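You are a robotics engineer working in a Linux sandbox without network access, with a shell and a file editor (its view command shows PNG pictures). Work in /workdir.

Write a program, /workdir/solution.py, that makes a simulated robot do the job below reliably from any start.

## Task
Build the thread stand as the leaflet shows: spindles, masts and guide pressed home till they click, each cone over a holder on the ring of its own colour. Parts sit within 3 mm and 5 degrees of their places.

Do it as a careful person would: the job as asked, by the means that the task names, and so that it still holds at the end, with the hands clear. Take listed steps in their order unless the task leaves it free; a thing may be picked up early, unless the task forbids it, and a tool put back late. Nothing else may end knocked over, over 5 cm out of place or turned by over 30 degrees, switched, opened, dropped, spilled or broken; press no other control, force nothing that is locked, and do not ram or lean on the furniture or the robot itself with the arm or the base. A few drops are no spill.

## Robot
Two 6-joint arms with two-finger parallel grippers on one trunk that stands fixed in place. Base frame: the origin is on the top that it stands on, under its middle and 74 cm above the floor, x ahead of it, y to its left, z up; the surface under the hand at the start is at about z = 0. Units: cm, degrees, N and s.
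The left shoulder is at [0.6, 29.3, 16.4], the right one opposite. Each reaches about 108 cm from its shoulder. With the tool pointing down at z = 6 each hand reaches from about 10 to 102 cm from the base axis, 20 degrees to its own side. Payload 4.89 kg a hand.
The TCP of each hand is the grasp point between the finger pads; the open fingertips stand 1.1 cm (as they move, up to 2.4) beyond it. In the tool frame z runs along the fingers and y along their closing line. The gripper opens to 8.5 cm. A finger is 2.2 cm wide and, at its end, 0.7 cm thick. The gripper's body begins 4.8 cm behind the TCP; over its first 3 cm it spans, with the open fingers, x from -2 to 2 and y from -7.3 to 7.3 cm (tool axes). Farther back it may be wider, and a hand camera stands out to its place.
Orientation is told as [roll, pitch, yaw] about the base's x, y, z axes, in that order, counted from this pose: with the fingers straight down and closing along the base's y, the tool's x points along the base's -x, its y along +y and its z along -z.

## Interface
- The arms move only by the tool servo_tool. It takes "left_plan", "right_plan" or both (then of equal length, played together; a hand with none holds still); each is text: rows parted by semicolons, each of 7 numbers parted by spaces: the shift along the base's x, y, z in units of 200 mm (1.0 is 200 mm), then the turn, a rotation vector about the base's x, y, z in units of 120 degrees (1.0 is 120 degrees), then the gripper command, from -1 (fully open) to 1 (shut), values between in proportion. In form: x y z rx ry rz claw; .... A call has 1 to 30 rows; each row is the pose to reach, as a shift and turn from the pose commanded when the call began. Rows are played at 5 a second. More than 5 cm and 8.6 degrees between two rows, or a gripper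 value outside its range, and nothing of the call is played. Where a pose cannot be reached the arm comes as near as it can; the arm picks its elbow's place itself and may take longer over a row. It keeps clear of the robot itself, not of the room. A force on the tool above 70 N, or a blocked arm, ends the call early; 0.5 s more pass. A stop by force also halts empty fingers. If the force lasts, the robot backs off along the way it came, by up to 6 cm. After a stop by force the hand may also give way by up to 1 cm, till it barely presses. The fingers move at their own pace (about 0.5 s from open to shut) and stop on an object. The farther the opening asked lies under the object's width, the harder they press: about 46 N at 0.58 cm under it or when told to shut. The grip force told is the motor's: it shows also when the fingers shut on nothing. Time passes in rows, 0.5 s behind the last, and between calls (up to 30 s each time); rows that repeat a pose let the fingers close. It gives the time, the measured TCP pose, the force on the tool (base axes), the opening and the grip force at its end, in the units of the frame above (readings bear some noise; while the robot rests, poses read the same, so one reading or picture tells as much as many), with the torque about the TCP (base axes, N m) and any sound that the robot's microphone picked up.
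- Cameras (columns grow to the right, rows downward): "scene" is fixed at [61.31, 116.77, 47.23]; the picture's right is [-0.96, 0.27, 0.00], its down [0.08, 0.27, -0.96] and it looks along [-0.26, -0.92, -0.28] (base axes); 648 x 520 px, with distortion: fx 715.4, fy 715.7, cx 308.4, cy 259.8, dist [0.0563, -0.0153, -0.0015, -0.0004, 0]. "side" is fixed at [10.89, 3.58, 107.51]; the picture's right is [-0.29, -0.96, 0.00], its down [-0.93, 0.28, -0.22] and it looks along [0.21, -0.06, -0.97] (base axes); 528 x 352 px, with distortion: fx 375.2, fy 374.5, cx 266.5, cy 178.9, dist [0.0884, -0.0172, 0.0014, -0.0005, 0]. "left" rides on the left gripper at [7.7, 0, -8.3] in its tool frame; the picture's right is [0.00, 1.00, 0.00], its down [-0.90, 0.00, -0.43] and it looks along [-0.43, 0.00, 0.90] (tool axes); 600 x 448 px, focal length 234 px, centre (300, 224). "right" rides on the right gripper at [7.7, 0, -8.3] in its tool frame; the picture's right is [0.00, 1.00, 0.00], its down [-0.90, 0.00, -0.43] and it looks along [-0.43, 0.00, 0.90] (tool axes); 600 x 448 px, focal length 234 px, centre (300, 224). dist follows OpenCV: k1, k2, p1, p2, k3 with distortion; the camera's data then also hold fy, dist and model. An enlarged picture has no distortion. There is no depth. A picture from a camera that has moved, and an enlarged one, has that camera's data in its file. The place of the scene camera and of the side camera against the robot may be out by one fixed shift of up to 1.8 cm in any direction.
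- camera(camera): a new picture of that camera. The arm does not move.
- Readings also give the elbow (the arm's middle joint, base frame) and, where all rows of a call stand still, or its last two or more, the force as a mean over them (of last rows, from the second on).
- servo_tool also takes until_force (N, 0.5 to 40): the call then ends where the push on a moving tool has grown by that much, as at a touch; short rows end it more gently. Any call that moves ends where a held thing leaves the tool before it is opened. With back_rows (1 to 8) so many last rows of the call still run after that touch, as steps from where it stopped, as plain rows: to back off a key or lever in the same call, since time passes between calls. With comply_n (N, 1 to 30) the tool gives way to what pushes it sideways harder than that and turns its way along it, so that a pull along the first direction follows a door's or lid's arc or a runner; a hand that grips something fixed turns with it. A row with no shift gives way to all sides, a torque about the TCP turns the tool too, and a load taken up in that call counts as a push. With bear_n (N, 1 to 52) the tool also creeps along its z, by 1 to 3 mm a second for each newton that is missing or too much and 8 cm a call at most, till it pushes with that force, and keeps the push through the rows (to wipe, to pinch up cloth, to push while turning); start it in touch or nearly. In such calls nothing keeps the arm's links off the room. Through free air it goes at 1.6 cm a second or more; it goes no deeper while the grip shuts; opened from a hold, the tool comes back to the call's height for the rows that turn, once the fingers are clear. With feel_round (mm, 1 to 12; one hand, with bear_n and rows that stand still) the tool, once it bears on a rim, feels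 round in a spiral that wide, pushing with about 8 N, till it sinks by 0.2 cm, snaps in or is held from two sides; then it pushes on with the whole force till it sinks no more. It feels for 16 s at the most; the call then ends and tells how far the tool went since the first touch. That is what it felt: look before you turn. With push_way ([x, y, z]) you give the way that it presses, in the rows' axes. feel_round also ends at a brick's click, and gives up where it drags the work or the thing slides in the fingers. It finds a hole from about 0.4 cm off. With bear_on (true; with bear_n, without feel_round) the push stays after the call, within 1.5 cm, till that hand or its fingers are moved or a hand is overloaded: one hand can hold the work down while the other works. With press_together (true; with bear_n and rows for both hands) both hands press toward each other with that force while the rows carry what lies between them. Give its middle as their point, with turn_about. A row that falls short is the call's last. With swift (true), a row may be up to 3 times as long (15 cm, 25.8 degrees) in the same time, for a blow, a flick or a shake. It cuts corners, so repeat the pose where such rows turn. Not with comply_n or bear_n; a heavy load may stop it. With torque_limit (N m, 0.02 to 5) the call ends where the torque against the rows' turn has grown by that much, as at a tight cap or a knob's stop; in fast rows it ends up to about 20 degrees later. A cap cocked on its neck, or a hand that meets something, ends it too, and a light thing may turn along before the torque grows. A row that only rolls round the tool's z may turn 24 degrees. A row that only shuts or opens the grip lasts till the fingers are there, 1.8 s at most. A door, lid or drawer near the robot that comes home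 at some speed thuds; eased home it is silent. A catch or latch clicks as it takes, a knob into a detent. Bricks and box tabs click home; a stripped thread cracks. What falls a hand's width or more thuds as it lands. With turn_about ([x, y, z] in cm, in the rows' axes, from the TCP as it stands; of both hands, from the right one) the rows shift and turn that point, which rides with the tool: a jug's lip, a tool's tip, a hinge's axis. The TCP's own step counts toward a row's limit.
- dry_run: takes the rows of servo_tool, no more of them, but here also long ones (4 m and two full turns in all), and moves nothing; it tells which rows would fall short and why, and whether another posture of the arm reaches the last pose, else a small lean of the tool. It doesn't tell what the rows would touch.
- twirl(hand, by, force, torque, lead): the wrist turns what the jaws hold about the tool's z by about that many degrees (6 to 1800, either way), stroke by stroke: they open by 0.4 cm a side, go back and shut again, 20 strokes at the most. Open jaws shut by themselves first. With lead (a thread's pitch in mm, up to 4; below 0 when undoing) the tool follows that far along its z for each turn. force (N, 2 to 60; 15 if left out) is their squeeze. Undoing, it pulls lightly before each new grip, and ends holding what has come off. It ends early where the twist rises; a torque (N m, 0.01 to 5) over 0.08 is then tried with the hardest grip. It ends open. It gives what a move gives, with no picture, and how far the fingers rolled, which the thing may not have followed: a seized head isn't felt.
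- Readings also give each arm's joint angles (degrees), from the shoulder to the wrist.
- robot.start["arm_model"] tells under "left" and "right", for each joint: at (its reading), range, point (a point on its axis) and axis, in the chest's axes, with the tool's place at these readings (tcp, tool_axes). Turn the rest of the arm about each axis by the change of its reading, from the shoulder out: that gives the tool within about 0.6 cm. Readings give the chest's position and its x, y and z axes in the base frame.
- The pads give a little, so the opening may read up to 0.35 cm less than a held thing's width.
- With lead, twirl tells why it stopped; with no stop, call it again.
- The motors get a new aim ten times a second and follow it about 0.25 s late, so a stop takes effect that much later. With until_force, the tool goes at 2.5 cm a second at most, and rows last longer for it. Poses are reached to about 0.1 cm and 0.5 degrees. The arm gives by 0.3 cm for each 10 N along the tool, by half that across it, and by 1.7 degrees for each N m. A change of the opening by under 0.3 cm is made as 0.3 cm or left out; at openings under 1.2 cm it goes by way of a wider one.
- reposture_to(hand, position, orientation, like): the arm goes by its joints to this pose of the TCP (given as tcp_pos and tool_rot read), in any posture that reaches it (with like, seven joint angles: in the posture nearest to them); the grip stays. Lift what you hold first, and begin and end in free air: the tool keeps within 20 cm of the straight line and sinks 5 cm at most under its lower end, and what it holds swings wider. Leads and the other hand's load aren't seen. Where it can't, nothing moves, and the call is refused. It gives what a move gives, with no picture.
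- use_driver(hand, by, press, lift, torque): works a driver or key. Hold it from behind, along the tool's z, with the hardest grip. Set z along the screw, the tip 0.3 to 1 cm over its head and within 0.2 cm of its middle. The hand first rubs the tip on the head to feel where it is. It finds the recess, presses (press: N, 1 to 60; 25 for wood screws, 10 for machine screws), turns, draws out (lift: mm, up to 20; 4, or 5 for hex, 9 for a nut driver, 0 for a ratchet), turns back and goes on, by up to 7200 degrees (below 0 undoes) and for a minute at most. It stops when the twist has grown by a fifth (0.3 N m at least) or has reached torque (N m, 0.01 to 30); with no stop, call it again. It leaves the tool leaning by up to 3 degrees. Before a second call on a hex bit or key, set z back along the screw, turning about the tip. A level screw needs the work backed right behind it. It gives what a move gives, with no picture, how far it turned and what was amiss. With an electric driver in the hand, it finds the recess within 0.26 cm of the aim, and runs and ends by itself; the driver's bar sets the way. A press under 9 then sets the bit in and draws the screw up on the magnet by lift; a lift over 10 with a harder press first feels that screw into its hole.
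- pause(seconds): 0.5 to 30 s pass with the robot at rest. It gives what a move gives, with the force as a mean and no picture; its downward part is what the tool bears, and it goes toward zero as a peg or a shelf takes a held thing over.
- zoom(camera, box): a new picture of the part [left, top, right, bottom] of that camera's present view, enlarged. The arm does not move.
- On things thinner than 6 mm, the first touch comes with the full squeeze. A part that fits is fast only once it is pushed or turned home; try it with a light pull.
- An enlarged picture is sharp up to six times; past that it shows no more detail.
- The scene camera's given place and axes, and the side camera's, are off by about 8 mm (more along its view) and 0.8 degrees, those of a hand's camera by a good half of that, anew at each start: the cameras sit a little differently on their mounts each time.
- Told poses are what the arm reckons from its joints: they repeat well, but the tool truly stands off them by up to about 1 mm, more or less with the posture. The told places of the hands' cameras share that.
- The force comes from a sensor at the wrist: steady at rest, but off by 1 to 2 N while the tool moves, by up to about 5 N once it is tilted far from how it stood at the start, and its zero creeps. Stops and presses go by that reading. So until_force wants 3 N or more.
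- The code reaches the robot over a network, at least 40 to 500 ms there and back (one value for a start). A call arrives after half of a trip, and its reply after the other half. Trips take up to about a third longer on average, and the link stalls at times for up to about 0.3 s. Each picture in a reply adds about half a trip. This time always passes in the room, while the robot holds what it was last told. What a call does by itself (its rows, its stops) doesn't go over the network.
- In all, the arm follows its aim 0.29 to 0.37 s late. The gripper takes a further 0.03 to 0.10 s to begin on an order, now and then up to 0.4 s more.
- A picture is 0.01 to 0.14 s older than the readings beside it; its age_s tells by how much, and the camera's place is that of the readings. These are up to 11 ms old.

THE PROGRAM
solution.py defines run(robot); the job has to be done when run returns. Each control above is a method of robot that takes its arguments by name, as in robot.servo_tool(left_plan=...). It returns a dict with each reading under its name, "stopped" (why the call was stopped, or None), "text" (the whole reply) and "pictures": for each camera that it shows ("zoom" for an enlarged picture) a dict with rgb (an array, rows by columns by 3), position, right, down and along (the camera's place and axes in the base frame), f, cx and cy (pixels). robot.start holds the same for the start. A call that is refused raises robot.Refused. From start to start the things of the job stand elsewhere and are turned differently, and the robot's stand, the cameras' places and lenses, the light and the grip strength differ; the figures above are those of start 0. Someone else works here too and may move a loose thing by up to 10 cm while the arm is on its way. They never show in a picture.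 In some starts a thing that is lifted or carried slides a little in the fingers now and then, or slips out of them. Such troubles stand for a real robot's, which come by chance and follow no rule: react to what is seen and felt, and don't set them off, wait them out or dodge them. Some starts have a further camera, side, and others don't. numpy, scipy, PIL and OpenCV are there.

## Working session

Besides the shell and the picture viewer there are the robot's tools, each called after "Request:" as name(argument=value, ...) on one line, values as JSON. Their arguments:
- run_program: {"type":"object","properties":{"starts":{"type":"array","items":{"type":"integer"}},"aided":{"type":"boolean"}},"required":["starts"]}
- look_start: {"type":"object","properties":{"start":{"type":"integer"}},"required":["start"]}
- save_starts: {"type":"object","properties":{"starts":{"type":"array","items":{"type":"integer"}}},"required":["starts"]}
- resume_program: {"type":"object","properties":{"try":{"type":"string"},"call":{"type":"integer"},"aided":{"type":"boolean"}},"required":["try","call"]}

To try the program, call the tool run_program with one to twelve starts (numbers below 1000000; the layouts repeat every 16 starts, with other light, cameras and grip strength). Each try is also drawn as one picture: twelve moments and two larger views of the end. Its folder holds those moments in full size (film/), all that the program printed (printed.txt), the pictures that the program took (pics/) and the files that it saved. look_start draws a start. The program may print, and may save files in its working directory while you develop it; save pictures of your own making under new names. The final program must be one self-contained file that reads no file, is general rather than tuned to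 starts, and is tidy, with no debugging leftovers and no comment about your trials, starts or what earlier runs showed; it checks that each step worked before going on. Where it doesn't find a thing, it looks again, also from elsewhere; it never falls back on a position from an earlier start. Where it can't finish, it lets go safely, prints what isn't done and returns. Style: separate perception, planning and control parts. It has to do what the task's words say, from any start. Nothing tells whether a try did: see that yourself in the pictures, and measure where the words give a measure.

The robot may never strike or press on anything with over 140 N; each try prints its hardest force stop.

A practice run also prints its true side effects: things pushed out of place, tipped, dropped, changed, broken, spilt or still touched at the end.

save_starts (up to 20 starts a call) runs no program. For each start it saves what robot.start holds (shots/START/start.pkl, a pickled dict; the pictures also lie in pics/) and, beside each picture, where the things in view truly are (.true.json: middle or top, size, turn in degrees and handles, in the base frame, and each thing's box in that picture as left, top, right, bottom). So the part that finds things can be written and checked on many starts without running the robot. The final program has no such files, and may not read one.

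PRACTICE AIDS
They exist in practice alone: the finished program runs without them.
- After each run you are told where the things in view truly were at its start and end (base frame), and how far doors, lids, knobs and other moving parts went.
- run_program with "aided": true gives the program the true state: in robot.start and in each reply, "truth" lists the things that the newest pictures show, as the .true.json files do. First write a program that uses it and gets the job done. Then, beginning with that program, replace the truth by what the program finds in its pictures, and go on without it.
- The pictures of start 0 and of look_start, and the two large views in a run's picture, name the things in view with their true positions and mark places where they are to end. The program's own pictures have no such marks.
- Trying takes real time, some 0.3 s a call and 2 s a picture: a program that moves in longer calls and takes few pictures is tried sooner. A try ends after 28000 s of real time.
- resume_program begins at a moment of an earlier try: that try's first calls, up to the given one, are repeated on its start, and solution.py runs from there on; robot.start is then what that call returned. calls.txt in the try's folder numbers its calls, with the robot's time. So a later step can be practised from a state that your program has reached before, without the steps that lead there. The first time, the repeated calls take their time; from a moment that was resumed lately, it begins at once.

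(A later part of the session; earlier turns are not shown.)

```bash
cd /workdir && cat src/d_planning.py
```

```text
# =============================================================================
# Planning
# =============================================================================

UPPER_ARM, FOREARM, WRIST_LINK, WRIST_OFFSET, HAND_LENGTH = 42.5, 39.2, 10.0, 13.4, 24.2
COLUMN_BALLS, UPPER_BALLS = 5, 19   # how many of an arm's balls reach up to its shoulder, and to its elbow
WIDE_OPEN = 8.5
CAMERA_PLACE = np.array([7.7, 0, -8.3])
PAD_HALF_LENGTH, PAD_HALF_WIDTH = 1.9, 1.1
POST = np.vstack([[(1, y, z, 5.5) for y, z in product((-1.5, 1.5), (2, 8))],
                  ball_chain((-1.5, 0, 12), (-20, 0, 66), 3.5, 14)])
CRUISE_HEIGHT = 12.5   # nothing swings lower, since a cone may have been set down in the way
HOVER = 3.0            # a part is measured this far over the mouth of its seat
LIFT = 2.5             # a part is first lifted straight up by this much, out of its cup
ROW_SHIFT, ROW_TURN = 4.0, 7.2
LEANS = [0] + [sign * lean for lean in (*range(15, 85, 10), 90, 110, 130, 145) for sign in (-1, 1)]
REGRASP_COST, ODD_GRIP_COST = 110, 12   # costs are counted like degrees of lean

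# The room round the rack, from the middle of its row of spindles.
TO_SIDE_WALL, TO_BACK_WALL, TO_EASEL, TO_EASEL_END, EASEL_TOP = 32.0, 39.5, 19.3, 50.5, 26.5
EASEL_NORMAL = unit(np.array([-26.0, 0, 16.7]))
TIGHTEST_ROOM = make_pose((29.5, -24.5, 0))   # the arms keep to this until the rack has been seen


def hand_axes(yaw, pitch=0.0):
    return turn(UP, yaw) @ turn(LEFT, pitch) @ TOOL_DOWN


def fingertip(opening):
    """How far the fingertips stand beyond the TCP."""
    return np.sqrt(5.7 ** 2 - (opening / 2 - 0.6) ** 2) - 3.3


def pad_balls(opening):
    tip = [(x, 0.4, -0.42, 0.45) for x in (-0.7, 0, 0.7)]
    shank = [(x, 0.7, -back, 0.75) for x, back in product((-0.5, 0.5), (1.4, 2.35, 3.3))]
    half = np.array(tip + shank) + (0, opening / 2, fingertip(opening), 0)
    return np.vstack([half, half * (1, -1, 1, 1)])


def body_balls(opening):
    half = np.array([(0, 1.8 + 0.5 * opening, fingertip(opening) - 5.1, 1.6), (0, 3 + 0.3 * opening, -5, 1.9),
                     (0, 4.2 + 0.12 * opening, -7, 2.2), (0, 1.5, -7, 2.3), (0, 4, -9.5, 2.5),
                     (8.3, 0.8, -10.3, 2.6), (5.5, 1, -12.5, 2.2), (-4.2, 0.8, -11, 2.4)])
    return np.vstack([half, half * (1, -1, 1, 1), ball_chain(-11.5 * UP, -26.5 * UP, 4.4, 5)])


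class Arm:
    """Geometry of the left (side 1) or right (side -1) arm.

    A posture holds its heading, the wrist's reach, the TCP's height and the three wrist angles.
    """

    def __init__(self, side):
        self.side = side
        self.shoulder = np.array([6.0, 42.0 * side, 16.4])

    def posture(self, tool):
        x, y, _ = place(tool, -HAND_LENGTH * UP) - self.shoulder
        reach = np.sqrt(max(x * x + y * y - WRIST_OFFSET ** 2, 0))
        heading = np.degrees(np.arctan2(y, x) + np.arctan2(self.side * WRIST_OFFSET, reach))
        axes = turn(UP, -heading) @ tool[:3, :3] @ TOOL_DOWN
        angles = np.arctan2([axes[0, 2], -axes[1, 2], axes[1, 0]], [axes[2, 2], norm(axes[1, :2]), axes[1, 1]])
        return np.array([heading, reach, tool[2, 3], *np.degrees(angles)])

    def tool(self, posture):
        heading, reach, height, pitch, bank, roll = posture
        axes = turn(UP, heading) @ turn(LEFT, pitch) @ turn(AHEAD, bank) @ hand_axes(roll)
        wrist = self.shoulder + turn(UP, heading) @ (reach, -self.side * WRIST_OFFSET, 0)
        return make_pose([*(wrist + HAND_LENGTH * axes[:, 2])[:2], height], axes)

    def links(self, tool):
        """Balls of the arm up to the forearm, balls of the wrist, and whether the joints allow it."""
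        heading, reach, _, pitch, bank, roll = self.posture(tool)
        frame = make_pose(self.shoulder, turn(UP, heading))
        inward = -self.side * LEFT
        wrist = place(inv(frame) @ tool, -HAND_LENGTH * UP)
        end = wrist - WRIST_LINK * turn(LEFT, pitch)[:, 0] - WRIST_OFFSET * inward
        bend = np.arccos(np.clip((end @ end - UPPER_ARM ** 2 - FOREARM ** 2) / (2 * UPPER_ARM * FOREARM), -1, 1))
        lift = np.arctan2(end[0], end[2]) - np.arctan2(FOREARM * np.sin(bend), UPPER_ARM + FOREARM * np.cos(bend))
        lift, bend = np.degrees([lift, bend])
        elbow = UPPER_ARM * turn(LEFT, lift)[:, 2]
        allowed = (reach > 8 and 15 < bend < 161 and lift > -85 and -55 < lift + bend - pitch < 260
                   and abs(bank) < 66 and abs(roll) < 171 and abs(heading) < 130)
        arm = np.vstack([axis_balls((-15, 7.6)), ball_chain(-10 * UP, 1.5 * UP, 6.3, 4),
                         ball_chain(4 * inward, 15.8 * inward, 6.3, 4),
                         ball_chain(13.8 * inward, elbow + 13.8 * inward, 5.4, 10),
                         ball_chain(elbow + 1.5 * inward, elbow + 15 * inward, 6.1, 4),
                         ball_chain(elbow + 0.7 * inward, end + 0.7 * inward, 4.3, 10)])
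        joints = np.vstack([ball_chain(end - 1.3 * inward, end + WRIST_OFFSET * inward, 4.4, 5),
                            ball_chain(end + WRIST_OFFSET * inward, wrist, 4.8, 3)])
        return place_balls(frame, arm), place_balls(frame, joints), allowed

    def balls(self, tool, opening):
        hand = np.vstack([pad_balls(opening), body_balls(opening)])
        return np.vstack([*self.links(tool)[:2], place_balls(tool, hand)])

    def swing(self, start, goal):
        """Poses that lead round the arm's own column from one pose to another."""
        first, last = self.posture(start), self.posture(goal)
        return in_rows(lambda share: self.tool(first + share * (last - first)), ROW_SHIFT)


def in_rows(pose_at, step):
    """Poses along a path, near enough to each other to be played as rows."""
    probes = [pose_at(share) for share in np.linspace(0, 1, 7)]
    twists = np.array([twist_between(a, b, a[:3, 3]) for a, b in zip(probes, probes[1:])])
    count = 1 + int(6 * max(norm(twists[:, :3], axis=1).max() / step, norm(twists[:, 3:], axis=1).max() / ROW_TURN))
    return [pose_at((k + 1) / count) for k in range(count)]


def straight(start, goal, step=ROW_SHIFT):
    twist = twist_between(start, goal, start[:3, 3])
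    return in_rows(lambda share: twisted(start, share * twist, start[:3, 3]), step)


@dataclass(eq=False)
class Seat:
    """A place on the stand for one part."""
    kind: Kind
    offset: np.ndarray
    colour: str = None
    filled: bool = False

    def takes(self, part):
        return part.kind is self.kind and part.colour in (None, self.colour)

    def __str__(self):
        return self.kind.name + (f" on the {self.colour} ring" if self.colour else "")


class Bench:
    """What is known of the stand, the loose parts and the room."""

    def __init__(self):
        self.base = None
        self.seats = []
        self.loose = []
        self.doubtful_seats = []   # free seats into which a lost part may have fallen
        self.empty_cups = NO_BALLS
        self.rack = TIGHTEST_ROOM

    def lay_out_seats(self, ring_colours):
        for kind in LEAFLET_ORDER:
            places = zip(RING_CENTRES, ring_colours) if kind in ON_RINGS else [(np.zeros(3), None)]
            self.seats += [Seat(kind, centre + kind.home * UP, colour) for centre, colour in places]

    def free_seats(self, kind):
        return [seat for seat in self.seats if seat.kind is kind and not seat.filled]

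    def seated(self, seat):
        return Part(seat.kind, self.base @ make_pose(seat.offset), seat.colour if seat.kind is CONE else None)

    def stand_shape(self):
        """The stand as built so far. Parts that sit with play only hide what lies behind them."""
        shape = Shape().join(BASE.shape, np.eye(4))
        for seat in self.seats:
            if seat.filled:
                shape.join(seat.kind.shape, make_pose(seat.offset), with_edges=seat.kind.clicks)
        return shape

    def loose_balls(self, but=None):
        return np.vstack([NO_BALLS] + [part.balls for part in self.loose if part is not but])

    def part_balls(self, but=None):
        return np.vstack([self.loose_balls(but)] + [self.seated(seat).balls for seat in self.seats if seat.filled])

    def balls(self, but=None):
        base = NO_BALLS if self.base is None else place_balls(self.base, BASE.balls)
        unseen = [self.seated(seat).balls for seat in self.doubtful_seats]
        return np.vstack([base, self.empty_cups, self.part_balls(but), *unseen])

    def has_room_for(self, part):
        """Whether a part can be there: neither in the bench nor in a known part."""
        return part.corners[:, 2].min() > -0.8 and gap(part.balls, self.loose_balls()) > -1.4 * part.balls[:, 3].min()

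    def take(self, part):
        self.loose.remove(part)
        if part.in_cup:
            self.empty_cups = np.vstack([self.empty_cups, place_balls(part.pose, axis_balls((0.3, 1.5)))])

    def off_plate(self, point):
        """How far a point lies beside the plate; below zero if it is over it."""
        return abs(place(inv(self.base), point)[:2]).max() - PLATE_HALF

    def locate_rack(self):
        """Places the room by the row of spindles, once all of them have been seen standing in it."""
        feet = np.array([part.pose[:3, 3] for part in self.loose if part.kind is SPINDLE]).reshape(-1, 3)
        if len(feet) == len(RING_CENTRES) and np.ptp(feet[:, 0]) < 3:
            yaw = -np.degrees(np.polyfit(feet[:, 1], feet[:, 0], 1)[0])
            self.rack = make_pose(feet.mean(axis=0) * (1, 1, 0), turn(UP, yaw))

    def missing(self):
        """Kinds and colours of the parts that are needed but not known, the most striking first."""
        needed = Counter((seat.kind, self.seated(seat).colour) for seat in self.seats if not seat.filled)
        known = Counter((part.kind, part.colour) for part in self.loose)
        return sorted(needed - known, key=lambda wanted: SEARCH_ORDER.index(wanted[0]))


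def room_gaps(rack, balls):
    """Free space between each ball and the walls and the leaflet's easel."""
    points = place(inv(rack), balls[:, :3])
    x, y, z = points.T
    easel = np.max([(points - TO_EASEL * AHEAD) @ EASEL_NORMAL, y - TO_EASEL_END, z - EASEL_TOP], axis=0)
    return np.min([y + TO_SIDE_WALL, TO_BACK_WALL - x, easel], axis=0) - balls[:, 3]


@dataclass
class Space:
    """The free space of one arm."""
    arm: Arm
    things: np.ndarray
    other_arm: np.ndarray
    rack: np.ndarray

    def clearance(self, tool, opening, load=NO_BALLS):
        """Least free space round the arm at this pose, less a margin from walls and from the robot."""
        arm, wrist, allowed = self.arm.links(tool)
        if not allowed:
            return -np.inf
        body = place_balls(tool, body_balls(opening))
        hand = np.vstack([body, place_balls(tool, pad_balls(opening))])
        load = place_balls(tool, load)
        whole = np.vstack([arm, wrist, hand, load])
        floor = min((balls[:, 2] - balls[:, 3]).min() for balls in (body, wrist))
        itself = min(gap(hand, arm) - 2.6, gap(wrist, arm[:UPPER_BALLS]) - 3.7, gap(load, arm) - 0.7,
                     gap(whole, POST) - 1.8, gap(whole, self.other_arm) - 3.0)
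        return min(gap(whole[COLUMN_BALLS:], self.things), 4 * itself,
                   room_gaps(self.rack, whole).min() - 0.7, floor - PLATE_TOP)

    def least_clearance(self, poses, opening):
        least = np.inf
        for pose in poses:
            if least > 0:
                least = min(least, self.clearance(pose, opening))
        return least

    def is_clear(self, poses, opening, load, least):
        return all(self.clearance(pose, opening, load) >= least for pose in poses)

    def way_up(self, pose, opening, load, height):
        """The end of a clear straight way that brings hand and load to this height, or None."""
        balls = place_balls(pose, np.vstack([pad_balls(opening), body_balls(opening), load]))
        rise = max(0.0, height - (balls[:, 2] - balls[:, 3]).min())
        least = min(0.2, self.clearance(pose, opening, load) - 0.4)
        outward = turn(UP, self.arm.posture(pose)[0])[:, 0]
        for way in (UP, UP - 2 * pose[:3, 2], 2 * UP + outward, UP + outward, UP + 2 * outward):
            top = shifted(pose, way * rise / way[2])
            if self.is_clear(straight(pose, top, 1.5), opening, load, least):
                return top
        return None

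    def route(self, start, goal, openings, load=NO_BALLS):
        """Legs of a clear way (up, across and down), or None. The opening changes after the first leg."""
        opening = openings[1]
        if self.clearance(goal, opening, load) < 0:
            return None
        hand = np.vstack([pad_balls(opening), body_balls(opening), load])
        for height in CRUISE_HEIGHT + np.array([0, 4, 8, 13, 18, 24]):
            out, over = self.way_up(start, openings[0], load, height), self.way_up(goal, opening, load, height)
            if out is None or over is None:
                return None
            across = self.arm.swing(out, over)
            least = min(0.5, *(self.clearance(pose, opening, load) - 0.3 for pose in (out, over)))
            if (all(gap(place_balls(pose, hand), self.things) > 2.0 for pose in across)
                    and self.is_clear(across, opening, load, least)):
                return [straight(start, out, 3.0), across, straight(over, goal, 3.0)]
        return None


def tightness(clearance):
    """Cost of a pose that leaves little room."""
    return np.inf if clearance < 0.05 else 30 / min(clearance + 0.2, 2.0) - 15


def plumbed(part):
    """The part's pose, set upright if it nearly is, and rolled onto a side if it lies."""
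    if part.lies:
        roll = np.degrees(np.arctan2(part.pose[2, 1], part.pose[2, 0]))
        return part.pose @ make_pose(axes=turn(UP, (roll + 45) % 90 - 45))
    if part.tilt > 6:
        return part.pose
    twist = np.concatenate([np.zeros(3), np.degrees(np.cross(part.pose[:3, 2], UP))])
    return twisted(part.pose, twist, place(part.pose, part.kind.grips[0].height * UP))


def spins(is_round):
    return range(0, 360, 15 if is_round else 90)


def grip_pose(grip, lean):
    """Pose of the tool in the frame of a part that it grips, leaning about its closing line."""
    axes = hand_axes(0, lean)
    pads = grip.height + PAD_HALF_LENGTH * abs(axes[2, 2]) + 0.9 * abs(axes[2, 0])
    return make_pose(pads * UP + (PAD_HALF_LENGTH - fingertip(grip.width)) * axes[:, 2], axes)


def grasp(part, grip, spin, lean):
    """The tool pose that grips a part, with the fingertips clear of what it rests on."""
    tool = plumbed(part) @ make_pose(axes=turn(UP, spin)) @ grip_pose(grip, lean)
    tips = place(tool, [(x * PAD_HALF_WIDTH, y * (grip.gape / 2 + 0.7), fingertip(grip.width))
                        for x, y in product((-1, 1), repeat=2)])
    floor = part.corners[:, 2].min()
    if part.lies:
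        floor = max(floor, place(part.pose, (grip.height + 1.2) * UP)[2] - grip.width / 2)
    return shifted(tool, max(0.0, floor + 0.1 - tips[:, 2].min()) * UP)


def grasps(part, grip, lean):
    """The grasps round a part's axis that come from above and close nearly level."""
    tools = [grasp(part, grip, spin, lean) for spin in spins(part.kind.is_round and not part.lies)]
    return [tool for tool in tools if tool[2, 2] < -0.25 and abs(tool[2, 1]) < (0.3 if part.kind.is_round else 0.6)]


def nearest_grasp(part, grip, tool):
    """The grasp of a part, as it now lies, that is most like this one."""
    axes = plumbed(part)[:3, :3].T @ tool[:3, :3] @ TOOL_DOWN
    spin, lean = np.degrees(np.arctan2([-axes[0, 1], -axes[2, 0]], [axes[1, 1], axes[2, 2]]))
    return grasp(part, grip, spin if part.kind.is_round and not part.lies else 90 * round(spin / 90), lean)


def stand_off(part, tool):
    """The pose above a grasp at which the fingertips are well clear of the part."""
    depth = part.corners[:, 2].max() - place(tool, fingertip(0.0) * UP)[2]
    return shifted(tool, (depth + 2.5) * UP)


def over_seat(kind, tool, height=HOVER):
    """The pose that holds a part this far over the mouth of its seat, from the one that seats it."""
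    return shifted(tool, (kind.mouth - kind.home + height) * UP)


def seatings(space, seated, in_hand, gape):
    """(cost, tool pose) for each way to hold a part on its seat, the best first."""
    options = []
    for spin in spins(seated.kind.is_round):
        tool = seated.pose @ make_pose(axes=turn(UP, spin)) @ inv(in_hand)
        room = space.least_clearance([tool, over_seat(seated.kind, tool)], gape)
        options.append((tightness(room) + 4 * (1 + tool[0, 0]), tool))
    return sorted((option for option in options if option[0] < np.inf), key=lambda option: option[0])


def nearest_seating(seated, tool, in_hand):
    """The tool pose that seats a held part with the least turn about its axis."""
    axes = inv(seated.pose) @ tool @ in_hand
    spin = np.degrees(np.arctan2(axes[1, 0] - axes[0, 1], axes[0, 0] + axes[1, 1]))
    spin = spin if seated.kind.is_round else 90 * round(spin / 90)
    return seated.pose @ make_pose(axes=turn(UP, spin)) @ inv(in_hand)


def priced_grasps(space, part, seated, grip, lean):
    """(cost, tool pose) for the grasps of this kind that an arm can make.

    Those with which the part cannot be seated, but only put down elsewhere, cost much.
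    """
    options = []
    for tool in grasps(part, grip, lean):
        _, reach, *_, roll = space.arm.posture(tool)
        room = space.least_clearance([tool, *straight(tool, stand_off(part, tool), 2.5)], grip.gape)
        if tightness(room) < np.inf:
            options.append((tightness(room) + 60 * abs(tool[2, 1]) + 0.06 * abs(roll) + 0.1 * abs(reach - 35), tool))
    ways_to_seat = options and seatings(space, seated, inv(options[0][1]) @ plumbed(part), grip.gape)
    onward, slant = (ways_to_seat[0][0], abs(lean)) if ways_to_seat else (REGRASP_COST, 0)
    return [(cost + onward + max(slant, angle_between(tool[:3, 2], -UP)), tool) for cost, tool in options]


def grasp_options(space, part, seated, limit=np.inf):
    """Yields (cost, tool pose, grip) for the grasps that cost less than the limit, the best first."""
    families = [(ODD_GRIP_COST * rank + min(abs(lean), REGRASP_COST), rank, lean)
                for rank in range(len(part.kind.grips)) for lean in LEANS]
    options = []
    for least, rank, lean in sorted(family for family in families if family[0] < limit):
        while options and options[0][0] < least:
            yield options.pop(0)
        grip = part.kind.grips[rank]
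        options += [(cost + ODD_GRIP_COST * rank, tool, grip)
                    for cost, tool in priced_grasps(space, part, seated, grip, lean)]
        options.sort(key=lambda option: option[0])
    yield from (option for option in options if option[0] < limit)


def best_grasp(space, start, part, seated, failed, limit):
    """The best grasp option that has a way in and out and is unlike the failed ones, or None."""
    for cost, tool, grip in grasp_options(space, part, seated, limit):
        load = place_balls(inv(tool) @ part.pose, part.kind.balls)
        if (not any(is_near(tool, other, 1.2, 15.0) for other in failed)
                and space.way_up(shifted(tool, LIFT * UP), grip.width, load, CRUISE_HEIGHT + 4) is not None
                and space.route(start, stand_off(part, tool), (grip.gape, grip.gape))):
            return cost, tool, grip
    return None


def put_down_poses(space, held, gape):
    """Tool poses that stand a held part on a free spot of the bench or, failing that, lay it there."""
    places = np.array(list(product(range(16, 48, 5), range(-30, 31, 5), [1.0], [0.0])))
    room = np.minimum([gap(spot[None], np.vstack([space.things, POST])) for spot in places],
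                      room_gaps(space.rack, places))
    upright = np.degrees(np.arctan2(held.pose[0, 2], -held.pose[2, 2]))
    pitches = [upright - 90, upright + 90] if held.kind.at_first.in_cup else [upright, upright - 90, upright + 90]
    for pitch, spot, roll in product(pitches, places[np.argsort(-room)[:8]], (0, 80, -80, 160, -160)):
        axes = hand_axes(space.arm.posture(make_pose(spot[:3], TOOL_DOWN))[0] + roll, pitch)
        tool = make_pose([*(spot[:2] - (axes @ held.middle)[:2]), -(held.corners @ axes[2]).min()], axes)
        if abs(pitch) < 80 and space.clearance(tool, gape, held.balls) > 0:
            yield tool


def viewing_pose(target, height, yaw, pitch):
    """Tool pose at this height from which the hand's camera has a point in the clear."""
    axes = hand_axes(yaw, pitch)
    eye, sight = axes @ CAMERA_PLACE, axes @ (-0.3, 0, 1)
    return make_pose(target - eye - sight * (target[2] - height - eye[2]) / sight[2], axes)


def calibration_poses(arm, base):
    return [viewing_pose(base[:3, 3], 20, yaw * arm.side, pitch)
            for yaw, pitch in ((-115, -15), (-55, 25), (10, -15), (80, 10))]


def lookouts(arm):
    """Poses from which a hand looks over its side of the bench, the most telling first."""
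    return [viewing_pose(np.array([x, y * arm.side, 0]), height, yaw * arm.side, pitch)
            for x, y, height, yaw, pitch in ((28, 29, 29, 0, 5), (16, 26, 28, -45, 30), (44, 14, 30, -20, 20),
                                             (22, 40, 26, -10, 30), (46, 36, 28, 0, 25), (16, 8, 28, -30, 30))]


def close_lookouts(arm, point):
    """For each of several directions, the poses from which a hand looks at a place, the nearest first."""
    return [[viewing_pose(point * (1, 1, 0), height, yaw * arm.side, pitch) for height in (20, 26, 32)]
            for yaw, pitch in ((-20, 15), (-100, -15), (0, 45), (70, -10), (0, -15), (-90, 45))]


def watch_poses(arm, base):
    """Poses from which an idle hand watches the stand from its own side, the best first."""
    x, y, _ = np.zeros(3) if base is None else base[:3, 3]
    return [make_pose((max(x, 35), y + arm.side * distance, 35), hand_axes(-90 * arm.side, -15))
            for distance in (34, 31, 28, 25, 22)]
```

```bash
cd /workdir && cat src/e_control.py
```

```text
# =============================================================================
# Control
# =============================================================================

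ROWS_PER_CALL = 15
SIDE_STIFFNESS = 60.0   # N for each cm that the arm gives sideways
EMPTY = 0.4             # fingers that are shut farther hold nothing
STILL = np.zeros(6)


class Setback(Exception):
    """A step has not worked."""


class Lost(Setback):
    """A part is no longer where it was."""

    def __init__(self, why, place):
        super().__init__(why)
        self.place = place


class Stuck(Exception):
    """The job cannot be finished."""


class Link:
    """The robot's controls, its latest readings and whether it has heard a click."""

    def __init__(self, robot):
        self.robot = robot
        self.readings = robot.start
        self.clicked = False

    def call(self, control, **arguments):
        try:
            reply = getattr(self.robot, control)(**arguments)
        except self.robot.Refused as refusal:
            raise Setback(f"the robot refused a call ({refusal})") from refusal
        self.readings = {**self.readings, **reply}
        self.clicked |= any(word in str(reply.get("heard")) for word in ("snap", "click"))
        return reply


class Hand:
    """Moves one arm, works its fingers and takes pictures with its camera."""

    def __init__(self, link, name):
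        self.link, self.name = link, name
        self.arm = Arm(1 if name == "left" else -1)
        self.mount = np.eye(4)
        self.finder = View(link.readings["pictures"][name], self.mount)
        self.camera = inv(self.pose) @ self.finder.told
        self.asked_opening = self.opening
        self.held = None   # the part in the fingers, with its pose in the tool frame
        self.grip = None

    def _read(self, what):
        return np.array(self.link.readings[f"{self.name}_{what}"], float)

    @property
    def pose(self):
        axes = Rotation.from_euler("xyz", self._read("tool_rot"), degrees=True).as_matrix()
        return make_pose(self._read("tcp_pos"), axes @ TOOL_DOWN)

    @property
    def force(self):
        return self._read("force")

    @property
    def opening(self):
        return float(np.clip(self._read("opening"), 0, WIDE_OPEN))

    @property
    def balls(self):
        return self.arm.balls(self.pose, self.opening)

    @property
    def load(self):
        return self.held.balls if self.held else NO_BALLS

    @property
    def carried(self):
        """The held part with its pose in the base frame."""
        return replace(self.held, pose=self.pose @ self.held.pose)

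    def box_round(self, points, margin):
        self.finder.pose = self.pose @ self.camera @ self.mount
        return self.finder.box_round(points, margin)

    def picture(self, box=None):
        if box is None:
            return View(self.link.call("camera", camera=self.name)["pictures"][self.name], self.mount)
        return View(self.link.call("zoom", camera=self.name, box=box)["pictures"]["zoom"], self.mount)

    def play(self, twists, **options):
        """Plays rows, each a twist from the present pose; tells why they were stopped, if they were."""
        claw = 1 - 2 * self.asked_opening / WIDE_OPEN
        rows = (" ".join(f"{value:.5f}" for value in (*twist[:3] / 20, *twist[3:] / 120, claw)) for twist in twists)
        stopped = self.link.call("servo_tool", **{f"{self.name}_plan": ";".join(rows)}, **options)["stopped"]
        if self.held and self.opening < EMPTY:
            raise Lost("it has slipped from the fingers", self.release().middle)
        if self.held and "left the tool" in str(stopped):
            self.play([STILL] * 3)
        return stopped

    def follow(self, poses, **options):
        for first in range(0, len(poses), ROWS_PER_CALL):
            start = self.pose
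            stopped = self.play([twist_between(start, pose, start[:3, 3])
                                 for pose in poses[first:first + ROWS_PER_CALL]], **options)
            if stopped:
                return stopped
        return None

    def go(self, poses):
        """Follows poses through free air."""
        goal = poses[-1]
        if is_near(self.pose, goal, 0.05, 0.2):
            return
        stopped = self.follow(poses)
        if not stopped and not is_near(self.pose, goal, 0.3, 1.5) and is_near(self.pose, goal, 3.0, 8.0):
            stopped = self.follow(straight(self.pose, goal))
        if stopped or not is_near(self.pose, goal, 0.6, 2.5):
            raise Setback(stopped or f"the {self.name} arm fell short of a pose")

    def go_straight(self, goal):
        self.go(straight(self.pose, goal, 1.5))

    def feel_toward(self, goal, force, step=0.4):
        """Goes toward a pose till it meets this force; tells whether it has met it."""
        return bool(self.follow(straight(self.pose, goal, step), until_force=force))

    def feel_for_hole(self):
        self.play([STILL] * 3, bear_n=10, feel_round=5, push_way=[0, 0, -1])

    def give_way(self, force):
        """Shifts sideways by as much as this force has bent the arm."""
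        self.play([np.concatenate([force[:2] / SIDE_STIFFNESS, np.zeros(4)])])

    def bear_down(self, force):
        self.play([STILL] * 8, bear_n=force)

    def set_opening(self, opening):
        if opening != self.asked_opening:
            self.asked_opening = opening
            self.play([STILL] * 3)

    def close_on(self, part, grip):
        self.set_opening(0.0)
        opening = self.opening
        if abs(opening - grip.width) > 0.3 + 0.12 * grip.width:
            self.set_opening(grip.gape)
            raise Setback(f"the fingers shut to {opening:.1f} cm, which is not its width")
        self.held, self.grip = Part(part.kind, inv(self.pose) @ plumbed(part), part.colour), grip

    def release(self):
        """Opens the fingers; gives the part where it was let go."""
        part, self.held = self.carried, None
        self.set_opening(self.grip.gape)
        return part


class Rig:
    """Both hands at the bench: moves them clear of all that is known, and looks through them."""

    def __init__(self, robot):
        self.link = Link(robot)
        self.hands = [Hand(self.link, "right"), Hand(self.link, "left")]
        self.bench = Bench()

    def other(self, hand):
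        return self.hands[hand is self.hands[0]]

    def space(self, hand, but=None):
        return Space(hand.arm, self.bench.balls(but), self.other(hand).balls, self.bench.rack)

    def space_to_take(self, hand, part):
        """The space that a hand will have for taking a part, once the other one is parked."""
        other = self.other(hand)
        alone = replace(self.space(other), other_arm=NO_BALLS)
        parked = next((pose for pose in watch_poses(other.arm, self.bench.base)
                       if alone.clearance(pose, WIDE_OPEN) > 0), other.pose)
        return replace(self.space(hand, part), other_arm=other.arm.balls(parked, WIDE_OPEN))

    def travel(self, hand, goals, opening=None):
        """Goes to the first of these poses to which there is a clear way; tells whether there was one.

        The fingers take the given opening once they are up in free air.
        """
        openings = hand.opening, hand.opening if opening is None else opening
        for goal in goals:
            legs = self.space(hand).route(hand.pose, goal, openings, hand.load)
            if legs:
                up, across, down = legs
                hand.go(up)
                if opening is not None:
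                    hand.set_opening(opening)
                hand.go(across)
                hand.go(down)
                return True
        return False

    def park(self, hand):
        goals = watch_poses(hand.arm, self.bench.base)
        return is_near(hand.pose, goals[0], 1.0, 2.0) or self.travel(hand, goals, None if hand.held else WIDE_OPEN)

    def park_both(self):
        return all([self.park(hand) for hand in self.hands + self.hands[:1]][1:])

    def make_room_for(self, hand):
        return self.park(self.other(hand)) or self.park_both()

    def blockers(self, things):
        return np.vstack([things, POST] + [hand.balls for hand in self.hands])

    def look(self, hand, box, hidden_by):
        view = hand.picture(box)
        view.blockers = self.blockers(hidden_by)
        return view

    def look_at(self, hand, points, margin, hidden_by):
        return self.look(hand, hand.box_round(points, margin), hidden_by)
```

```bash
cd /workdir && sed -n 1,330p src/f_job.py
```

```text
# =============================================================================
# The job
# =============================================================================

IN_FINGERS = np.array([0.6, 0.15, 0.6, 4.0, 8.0, 4.0])
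ON_SEAT = np.array([0.5, 0.5, 0.1, 0.5, 0.5, 5.0])
ATTEMPTS = 12
SEAT_TOLERANCE = 0.22


class Scout:
    """Finds and measures things, and keeps the bench up to date."""

    def __init__(self, rig):
        self.rig, self.bench = rig, rig.bench
        self.dismissed = []
        self.vain_searches = 0

    def tour(self, near=None):
        """Yields a hand at each lookout: first round this place, then all over the bench."""
        rig = self.rig
        stops = [(hand, [pose]) for poses in zip(*(lookouts(hand.arm) for hand in rig.hands))
                 for hand, pose in zip(rig.hands, poses)]
        if near is not None:
            hand = max(rig.hands, key=lambda hand: hand.arm.side * near[1])
            stops = [(hand, poses) for poses in close_lookouts(hand.arm, near)] + stops
        for hand, poses in stops:
            if rig.travel(hand, poses, WIDE_OPEN) or rig.make_room_for(hand) and rig.travel(hand, poses, WIDE_OPEN):
                yield hand

    def find_base(self):
        for hand in chain(self.rig.hands, self.tour()):
            for spot in spots(self.rig.look(hand, None, NO_BALLS), BASE, BASE.at_first)[:3]:
                view = self.rig.look_at(hand, spot[None], 13.0, NO_BALLS)
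                pose, support = recognise(BASE, BASE.at_first, view, spot)
                if support > BASE.at_first.proof:
                    self.bench.base = pose
                    return
        raise Setback("it is nowhere to be seen")

    def calibrate_cameras(self):
        """Looks at the bare base from all round: this places cameras and base, and shows the colours."""
        votes = []
        for hand in self.rig.hands:
            self.rig.make_room_for(hand)
            corners = place(self.bench.base, BASE.shape.corners)
            views = [self.rig.look_at(hand, corners, 0.5, NO_BALLS)
                     for pose in calibration_poses(hand.arm, self.bench.base) if self.rig.travel(hand, [pose])]
            mount, base, good = calibrate(views, self.bench.base)
            if good < 2:
                raise Setback(f"the {hand.name} camera has had no good look at it")
            hand.mount, self.bench.base = mount, base
            votes += [ring_colours(view, base) for view in views]
        votes = [colours for colours in votes if set(colours) == set(COLOUR_HUES)]
        if not votes:
            raise Setback("the colours of its rings cannot be told apart")
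        self.bench.lay_out_seats(max(votes, key=votes.count))

    def examine(self, hand, spot, kind, cue, colour):
        """Enlarges a spot and notes the part that it turns out to be; gives that part, if any."""
        extent = norm(kind.shape.corners - cue.height * UP, axis=1).max()
        view = self.rig.look_at(hand, spot[None], extent + cue.slack + 0.5, self.bench.part_balls())
        pose, support = recognise(kind, cue, view, spot)
        if support > cue.proof and colour in (None, colour_at(view, place(pose, circle(2.0, 4.4)))):
            part = Part(kind, pose, colour, cue.in_cup)
            if self.bench.has_room_for(part):
                self.bench.loose.append(part)
                return part
        return None

    def leads(self, view, kind, cue, colour):
        """Spots in a view that nothing known explains; those dismissed before come last."""
        height = cue.floor + cue.height * cue.stances[0][2, 2] + cue.radius / 2
        found = [view.at_height(spot, height) for spot in spots(view, kind, cue, colour)]
        view = copy(view)
        view.blockers = self.bench.part_balls()
        found = [spot for spot in found
                 if view.sees(spot[None]) and room_gaps(self.bench.rack, np.append(spot, 0)[None]) > -0.5]
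        return sorted(found, key=lambda spot: sum(cue is its_cue and norm(spot - other) < 1.5
                                                  for its_cue, other in self.dismissed))

    def seek(self, hand, view, kind, cue, colour, also_on_plate):
        """Follows up the leads that a view gives to parts of one kind."""
        misses = Counter()
        for spot in self.leads(view, kind, cue, colour):
            floor = max(cue.floor, PLATE_TOP)
            raised = view.at_height(spot, spot[2] + floor - cue.floor)
            at_plate = self.bench.off_plate(raised) < 0.8
            if misses[at_plate] > 2 or at_plate and (cue.in_cup or not also_on_plate):
                continue
            if self.bench.off_plate(raised) < 0:
                part = self.examine(hand, raised, kind, replace(cue, floor=floor), colour)
            else:
                part = self.examine(hand, spot, kind, cue, colour)
            if not part:
                misses[at_plate] += 1
                self.dismissed.append((cue, spot))
            elif (kind, colour) not in self.bench.missing():
                return

    def survey(self):
        """Finds the parts as they stand at first."""
        for hand in self.tour():
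            view = self.rig.look(hand, None, NO_BALLS)
            for kind, colour in self.bench.missing():
                self.seek(hand, view, kind, kind.at_first, colour, also_on_plate=False)
                self.bench.locate_rack()
            if not self.bench.missing():
                return

    def look_round(self, hand, kind, colour):
        """Seeks a missing part from where the hand is; tells whether it has been found."""
        for seat in self.bench.doubtful_seats:
            if self.examine(hand, self.bench.seated(seat).pose[:3, 3], kind, seat_cue(kind), colour):
                return True
        for box in (MIDDLE_BOX, None):
            view = self.rig.look(hand, box, NO_BALLS)
            for cue in kind.astray:
                known = len(self.bench.loose)
                self.seek(hand, view, kind, cue, colour, also_on_plate=True)
                if len(self.bench.loose) > known:
                    return True
        return False

    def search(self, wanted, near):
        """Seeks a part like this one, however it has come to rest, also on the free seats."""
        bench = self.bench
        bench.doubtful_seats = [seat for seat in bench.free_seats(wanted.kind)
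                                if near is None or norm((bench.seated(seat).middle - near)[:2]) < 5]
        try:
            watchers = self.rig.hands if bench.doubtful_seats and self.rig.park_both() else []
            found = any(self.look_round(hand, wanted.kind, wanted.colour) for hand in chain(watchers, self.tour(near)))
        finally:
            bench.doubtful_seats = []
        self.vain_searches = 0 if found else self.vain_searches + 1
        if self.vain_searches > 1:
            raise Stuck(f"a {wanted.kind.name} is nowhere to be seen")

    def confirm(self, hand, part, earlier=()):
        """Measures a loose part anew from close by, and forgets it if it has gone."""
        view = self.rig.look_at(hand, part.corners, 1.5, self.bench.part_balls(but=part))
        pose, supports = track(part.in_cup or part.kind.shape, [*earlier, view], part.pose, RESTING)
        if max(supports) < CONFIRMED or supports[-1] < TRACED:
            self.bench.loose.remove(part)
            raise Lost("it is no longer where it was seen", part.middle)
        part.pose = pose
        return view

    def measure_stand(self, hand, part):
        """Places the stand anew as this hand sees it; gives the other hand's view of it and of the part."""
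        bench, shape = self.bench, self.bench.stand_shape()
        hidden_by = np.vstack([bench.loose_balls(), part.balls])
        for margin in (0.0, 11.0, 0.0):
            corners = place(bench.base, shape.corners)
            front = self.rig.look_at(hand, corners, margin, hidden_by)
            side = self.rig.look_at(self.rig.other(hand), np.vstack([corners, part.corners]), margin, hidden_by)
            pose, supports = locate_stand(shape, front, side, bench.base, margin + 1.5)
            if max(supports) > CONFIRMED:
                bench.base = pose
                if not margin:
                    return side
        raise Setback("the stand is no longer where it was seen")

    def measure_on_stand(self, hand, part, doubt, frame=None):
        """Pose of a part at the stand and its best support, as both hands see it against the stand."""
        side = self.measure_stand(hand, part)
        side.blockers = self.rig.blockers(self.bench.part_balls(but=part))
        close = self.rig.look_at(hand, part.corners, 1.0, self.bench.part_balls(but=part))
        pose, supports = track(part.kind.shape, [side, close], part.pose, doubt, frame)
        return pose, max(supports)

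    def measure_held(self, hand):
        pose, support = self.measure_on_stand(hand, hand.carried, IN_FINGERS, hand.pose)
        if support < TRACED:
            raise Setback("it cannot be made out in the fingers")
        hand.held.pose = inv(hand.pose) @ pose

    def measure_released(self, hand, part):
        part.pose, support = self.measure_on_stand(hand, part, ON_SEAT)
        if support < CONFIRMED:
            self.bench.loose.remove(part)
            raise Lost("it is not to be seen on its seat", part.middle)


class Builder:
    """Takes the parts and sets them on the stand."""

    def __init__(self, robot):
        self.rig = Rig(robot)
        self.bench = self.rig.bench
        self.scout = Scout(self.rig)
        self.failed_grasps = []
        self.misses = 0
        self.lost_at = None

    def choose(self, seat):
        """The part for a seat, with the hand, the tool pose and the grip that take it best.

        What lies on the plate is in the way, and is taken first.
        """
        parts = [part for part in self.bench.loose if seat.takes(part)]
        for group in ([part for part in parts if self.bench.off_plate(part.middle) < 0], parts):
            limit, best = np.inf, None
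            for part in group:
                for hand in sorted(self.rig.hands, key=lambda hand: -hand.arm.side * part.middle[1]):
                    option = best_grasp(self.rig.space_to_take(hand, part), hand.pose, part,
                                        self.bench.seated(seat), self.failed_grasps, limit)
                    if option:
                        limit, best = option[0], (part, hand, *option[1:])
            if best:
                return best
        self.failed_grasps = []
        raise Setback("neither hand can get at it" if parts else "it has not been found")

    def pick(self, seat):
        part, hand, tool, grip = self.choose(seat)
        self.rig.make_room_for(hand)
        self.failed_grasps.append(tool)
        if not self.rig.travel(hand, [stand_off(part, tool)], grip.gape):
            raise Setback("the way to it is blocked")
        first = self.scout.confirm(hand, part)
        tool = self.failed_grasps[-1] = nearest_grasp(part, grip, tool)
        hand.go_straight(shifted(stand_off(part, tool), -1.2 * UP))
        if hand.feel_toward(shifted(tool, -0.6 * part.lies * UP), 6):
            if hand.pose[2, 3] > tool[2, 3] + 1.0:
                raise Setback("the fingers met something on the way down")
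            hand.go_straight(shifted(hand.pose, (0.08 + fingertip(grip.width) - fingertip(grip.gape)) * UP))
        self.scout.confirm(hand, part, [first])
        hand.close_on(part, grip)
        self.bench.take(part)
        self.rig.link.clicked = False
        if hand.feel_toward(shifted(hand.pose, LIFT * UP), 25, 0.5):
            self.let_go(hand)
            raise Setback("it is caught on something")
        self.failed_grasps.pop()
        return hand

    def let_go(self, hand):
        part = hand.release()
        self.bench.loose.append(part)
        return part

    def put_down(self, hand, tools):
        if not self.rig.travel(hand, (shifted(tool, LIFT * UP) for tool in tools)):
            raise Setback("there is no room to put it down")
        hand.feel_toward(shifted(hand.pose, -(LIFT + 1.0) * UP), 4, 0.25)
        hand.go_straight(stand_off(self.let_go(hand), hand.pose))

    def put_down_for_regrasp(self, hand, seat):
        """Puts the held part down, if possible so that it can then be taken to its seat."""
        space, held = self.rig.space(hand), hand.held
        tools = list(put_down_poses(space, held, hand.grip.gape))
        handy = (tool for tool in tools if any(grasp_options(space, replace(held, pose=tool @ held.pose),
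                                                             self.bench.seated(seat), REGRASP_COST)))
        self.put_down(hand, chain(handy, tools))

    def line_up(self, hand, seat):
        """Brings the held part over its seat; gives the tool pose that seats it."""
        for _ in range(3):
            options = seatings(self.rig.space(hand), self.bench.seated(seat), hand.held.pose, hand.grip.gape)
            if not self.rig.travel(hand, [over_seat(seat.kind, tool) for _, tool in options]):
                self.put_down_for_regrasp(hand, seat)
                raise Setback("it had to be put down for another grasp")
            self.scout.measure_held(hand)
            tool = nearest_seating(self.bench.seated(seat), hand.pose, hand.held.pose)
            if is_near(hand.pose, over_seat(seat.kind, tool), 1.0, 6.0):
                return tool
        raise Setback("it keeps shifting in the fingers")

    def lower(self, hand, seat, tool):
        """Lets the part down into or over its seat till it rests there."""
        hand.go_straight(over_seat(seat.kind, tool, 0.9))
        hand.go_straight(over_seat(seat.kind, tool, 0.4))
        weight = hand.force
        for force in (5, 10, 10, 12):
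            hand.feel_toward(shifted(hand.pose, (tool[2, 3] - 0.3 - hand.pose[2, 3]) * UP), force, 0.25)
            height = hand.pose[2, 3] - tool[2, 3]
            if height < 0.45 or self.rig.link.clicked:
                return
            if height < seat.kind.mouth - seat.kind.home - 0.15:
                hand.give_way(hand.force - weight)
            elif self.misses:
                hand.feel_for_hole()
            else:
                break
        self.misses += 1
        raise Setback("it does not go onto its seat")

    def press_in_grip(self, hand):
        for force in (12, 22, 32):
            if self.rig.link.clicked or not hand.feel_toward(shifted(hand.pose, -(0.5 + force / 25) * UP), force, 0.13):
                return

    def press_from_above(self, hand, part):
        """Presses a part that stands in its seat with the shut fingertips."""
        under_tips = make_pose((part.kind.length + fingertip(0.0)) * UP, TOOL_DOWN)
        options = seatings(self.rig.space(hand, part), part, under_tips, 0.0)
        if not self.rig.travel(hand, [shifted(tool, 1.5 * UP) for _, tool in options], 0.0):
            raise Setback("the way to its top is blocked")
        if hand.feel_toward(shifted(hand.pose, -2.2 * UP), 5):
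            for force in (25, 38, 52):
                if not self.rig.link.clicked:
                    hand.bear_down(force)
        hand.go_straight(shifted(hand.pose, 3.0 * UP))

    def set_down(self, hand, seat):
        self.lower(hand, seat, self.line_up(hand, seat))
        if seat.kind.clicks:
            self.press_in_grip(hand)
        part = self.let_go(hand)
        part.pose = self.bench.seated(seat).pose
        hand.go_straight(stand_off(part, hand.pose))
        if not seat.kind.clicks:
            self.scout.measure_released(hand, part)
        elif not self.rig.link.clicked:
            self.press_from_above(hand, part)

    def accept_seated(self, kind):
        """Counts a loose part that sits right on a free seat as built in."""
        for seat, part in product(self.bench.free_seats(kind), list(self.bench.loose)):
            off = part.middle - self.bench.seated(seat).middle
            if kind.clicks:
                sits = self.rig.link.clicked and norm(off) < 1.0
            else:
                sits = norm(off[:2]) < SEAT_TOLERANCE and abs(off[2]) < 0.3 and part.tilt < 5
            if sits and seat.takes(part):
                self.bench.loose.remove(part)
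                seat.filled, self.rig.link.clicked = True, False

    def back_off(self):
```

```bash
cd /workdir && sed -n 331,700p src/f_job.py
```

```text
        for hand in self.rig.hands:
            if self.rig.space(hand).clearance(hand.pose, hand.opening, hand.load) < 1.0:
                hand.feel_toward(shifted(hand.pose, 3 * UP), 25, 0.5)

    def attempt(self, seat):
        """Tries to fill a seat, starting from whatever state the last attempt has left."""
        self.back_off()
        hand = next((hand for hand in self.rig.hands if hand.held), None)
        if not hand and (self.lost_at is not None or not any(map(seat.takes, self.bench.loose))):
            self.scout.search(self.bench.seated(seat), self.lost_at)
            self.lost_at = None
            self.accept_seated(seat.kind)
        if not seat.filled:
            self.set_down(hand or self.pick(seat), seat)

    def fill(self, seat):
        self.failed_grasps, self.misses = [], 0
        for _ in range(ATTEMPTS):
            try:
                self.attempt(seat)
            except Setback as setback:
                print(f"{seat}: {setback}")
                if isinstance(setback, Lost):
                    self.lost_at = setback.place
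            self.accept_seated(seat.kind)
            if seat.filled:
                return
        raise Stuck(f"the {seat} could not be set")

    def get_bearings(self):
        for _ in range(3):
            try:
                self.rig.park_both()
                if not self.bench.seats:
                    self.scout.find_base()
                    self.scout.calibrate_cameras()
                self.scout.survey()
                return
            except Setback as setback:
                print(f"base: {setback}")
        raise Stuck("the base could not be measured")

    def build(self):
        self.get_bearings()
        for seat in self.bench.seats:
            if not seat.filled:
                self.fill(seat)

    def withdraw(self):
        """Puts down whatever is still held and takes both hands clear."""
        for _ in range(3):
            try:
                self.back_off()
                for hand in self.rig.hands:
                    if hand.held:
                        self.put_down(hand, put_down_poses(self.rig.space(hand), hand.held, hand.grip.gape))
                if self.rig.park_both():
                    return
            except Setback as setback:
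                print(f"withdrawing: {setback}")


def run(robot):
    builder = Builder(robot)
    try:
        builder.build()
        print("The thread stand is built.")
    except Stuck as reason:
        left = [str(seat) for seat in builder.bench.seats if not seat.filled]
        print(f"Stopped, since {reason}. Not done: {', '.join(left) or 'everything'}.")
    builder.withdraw()
```

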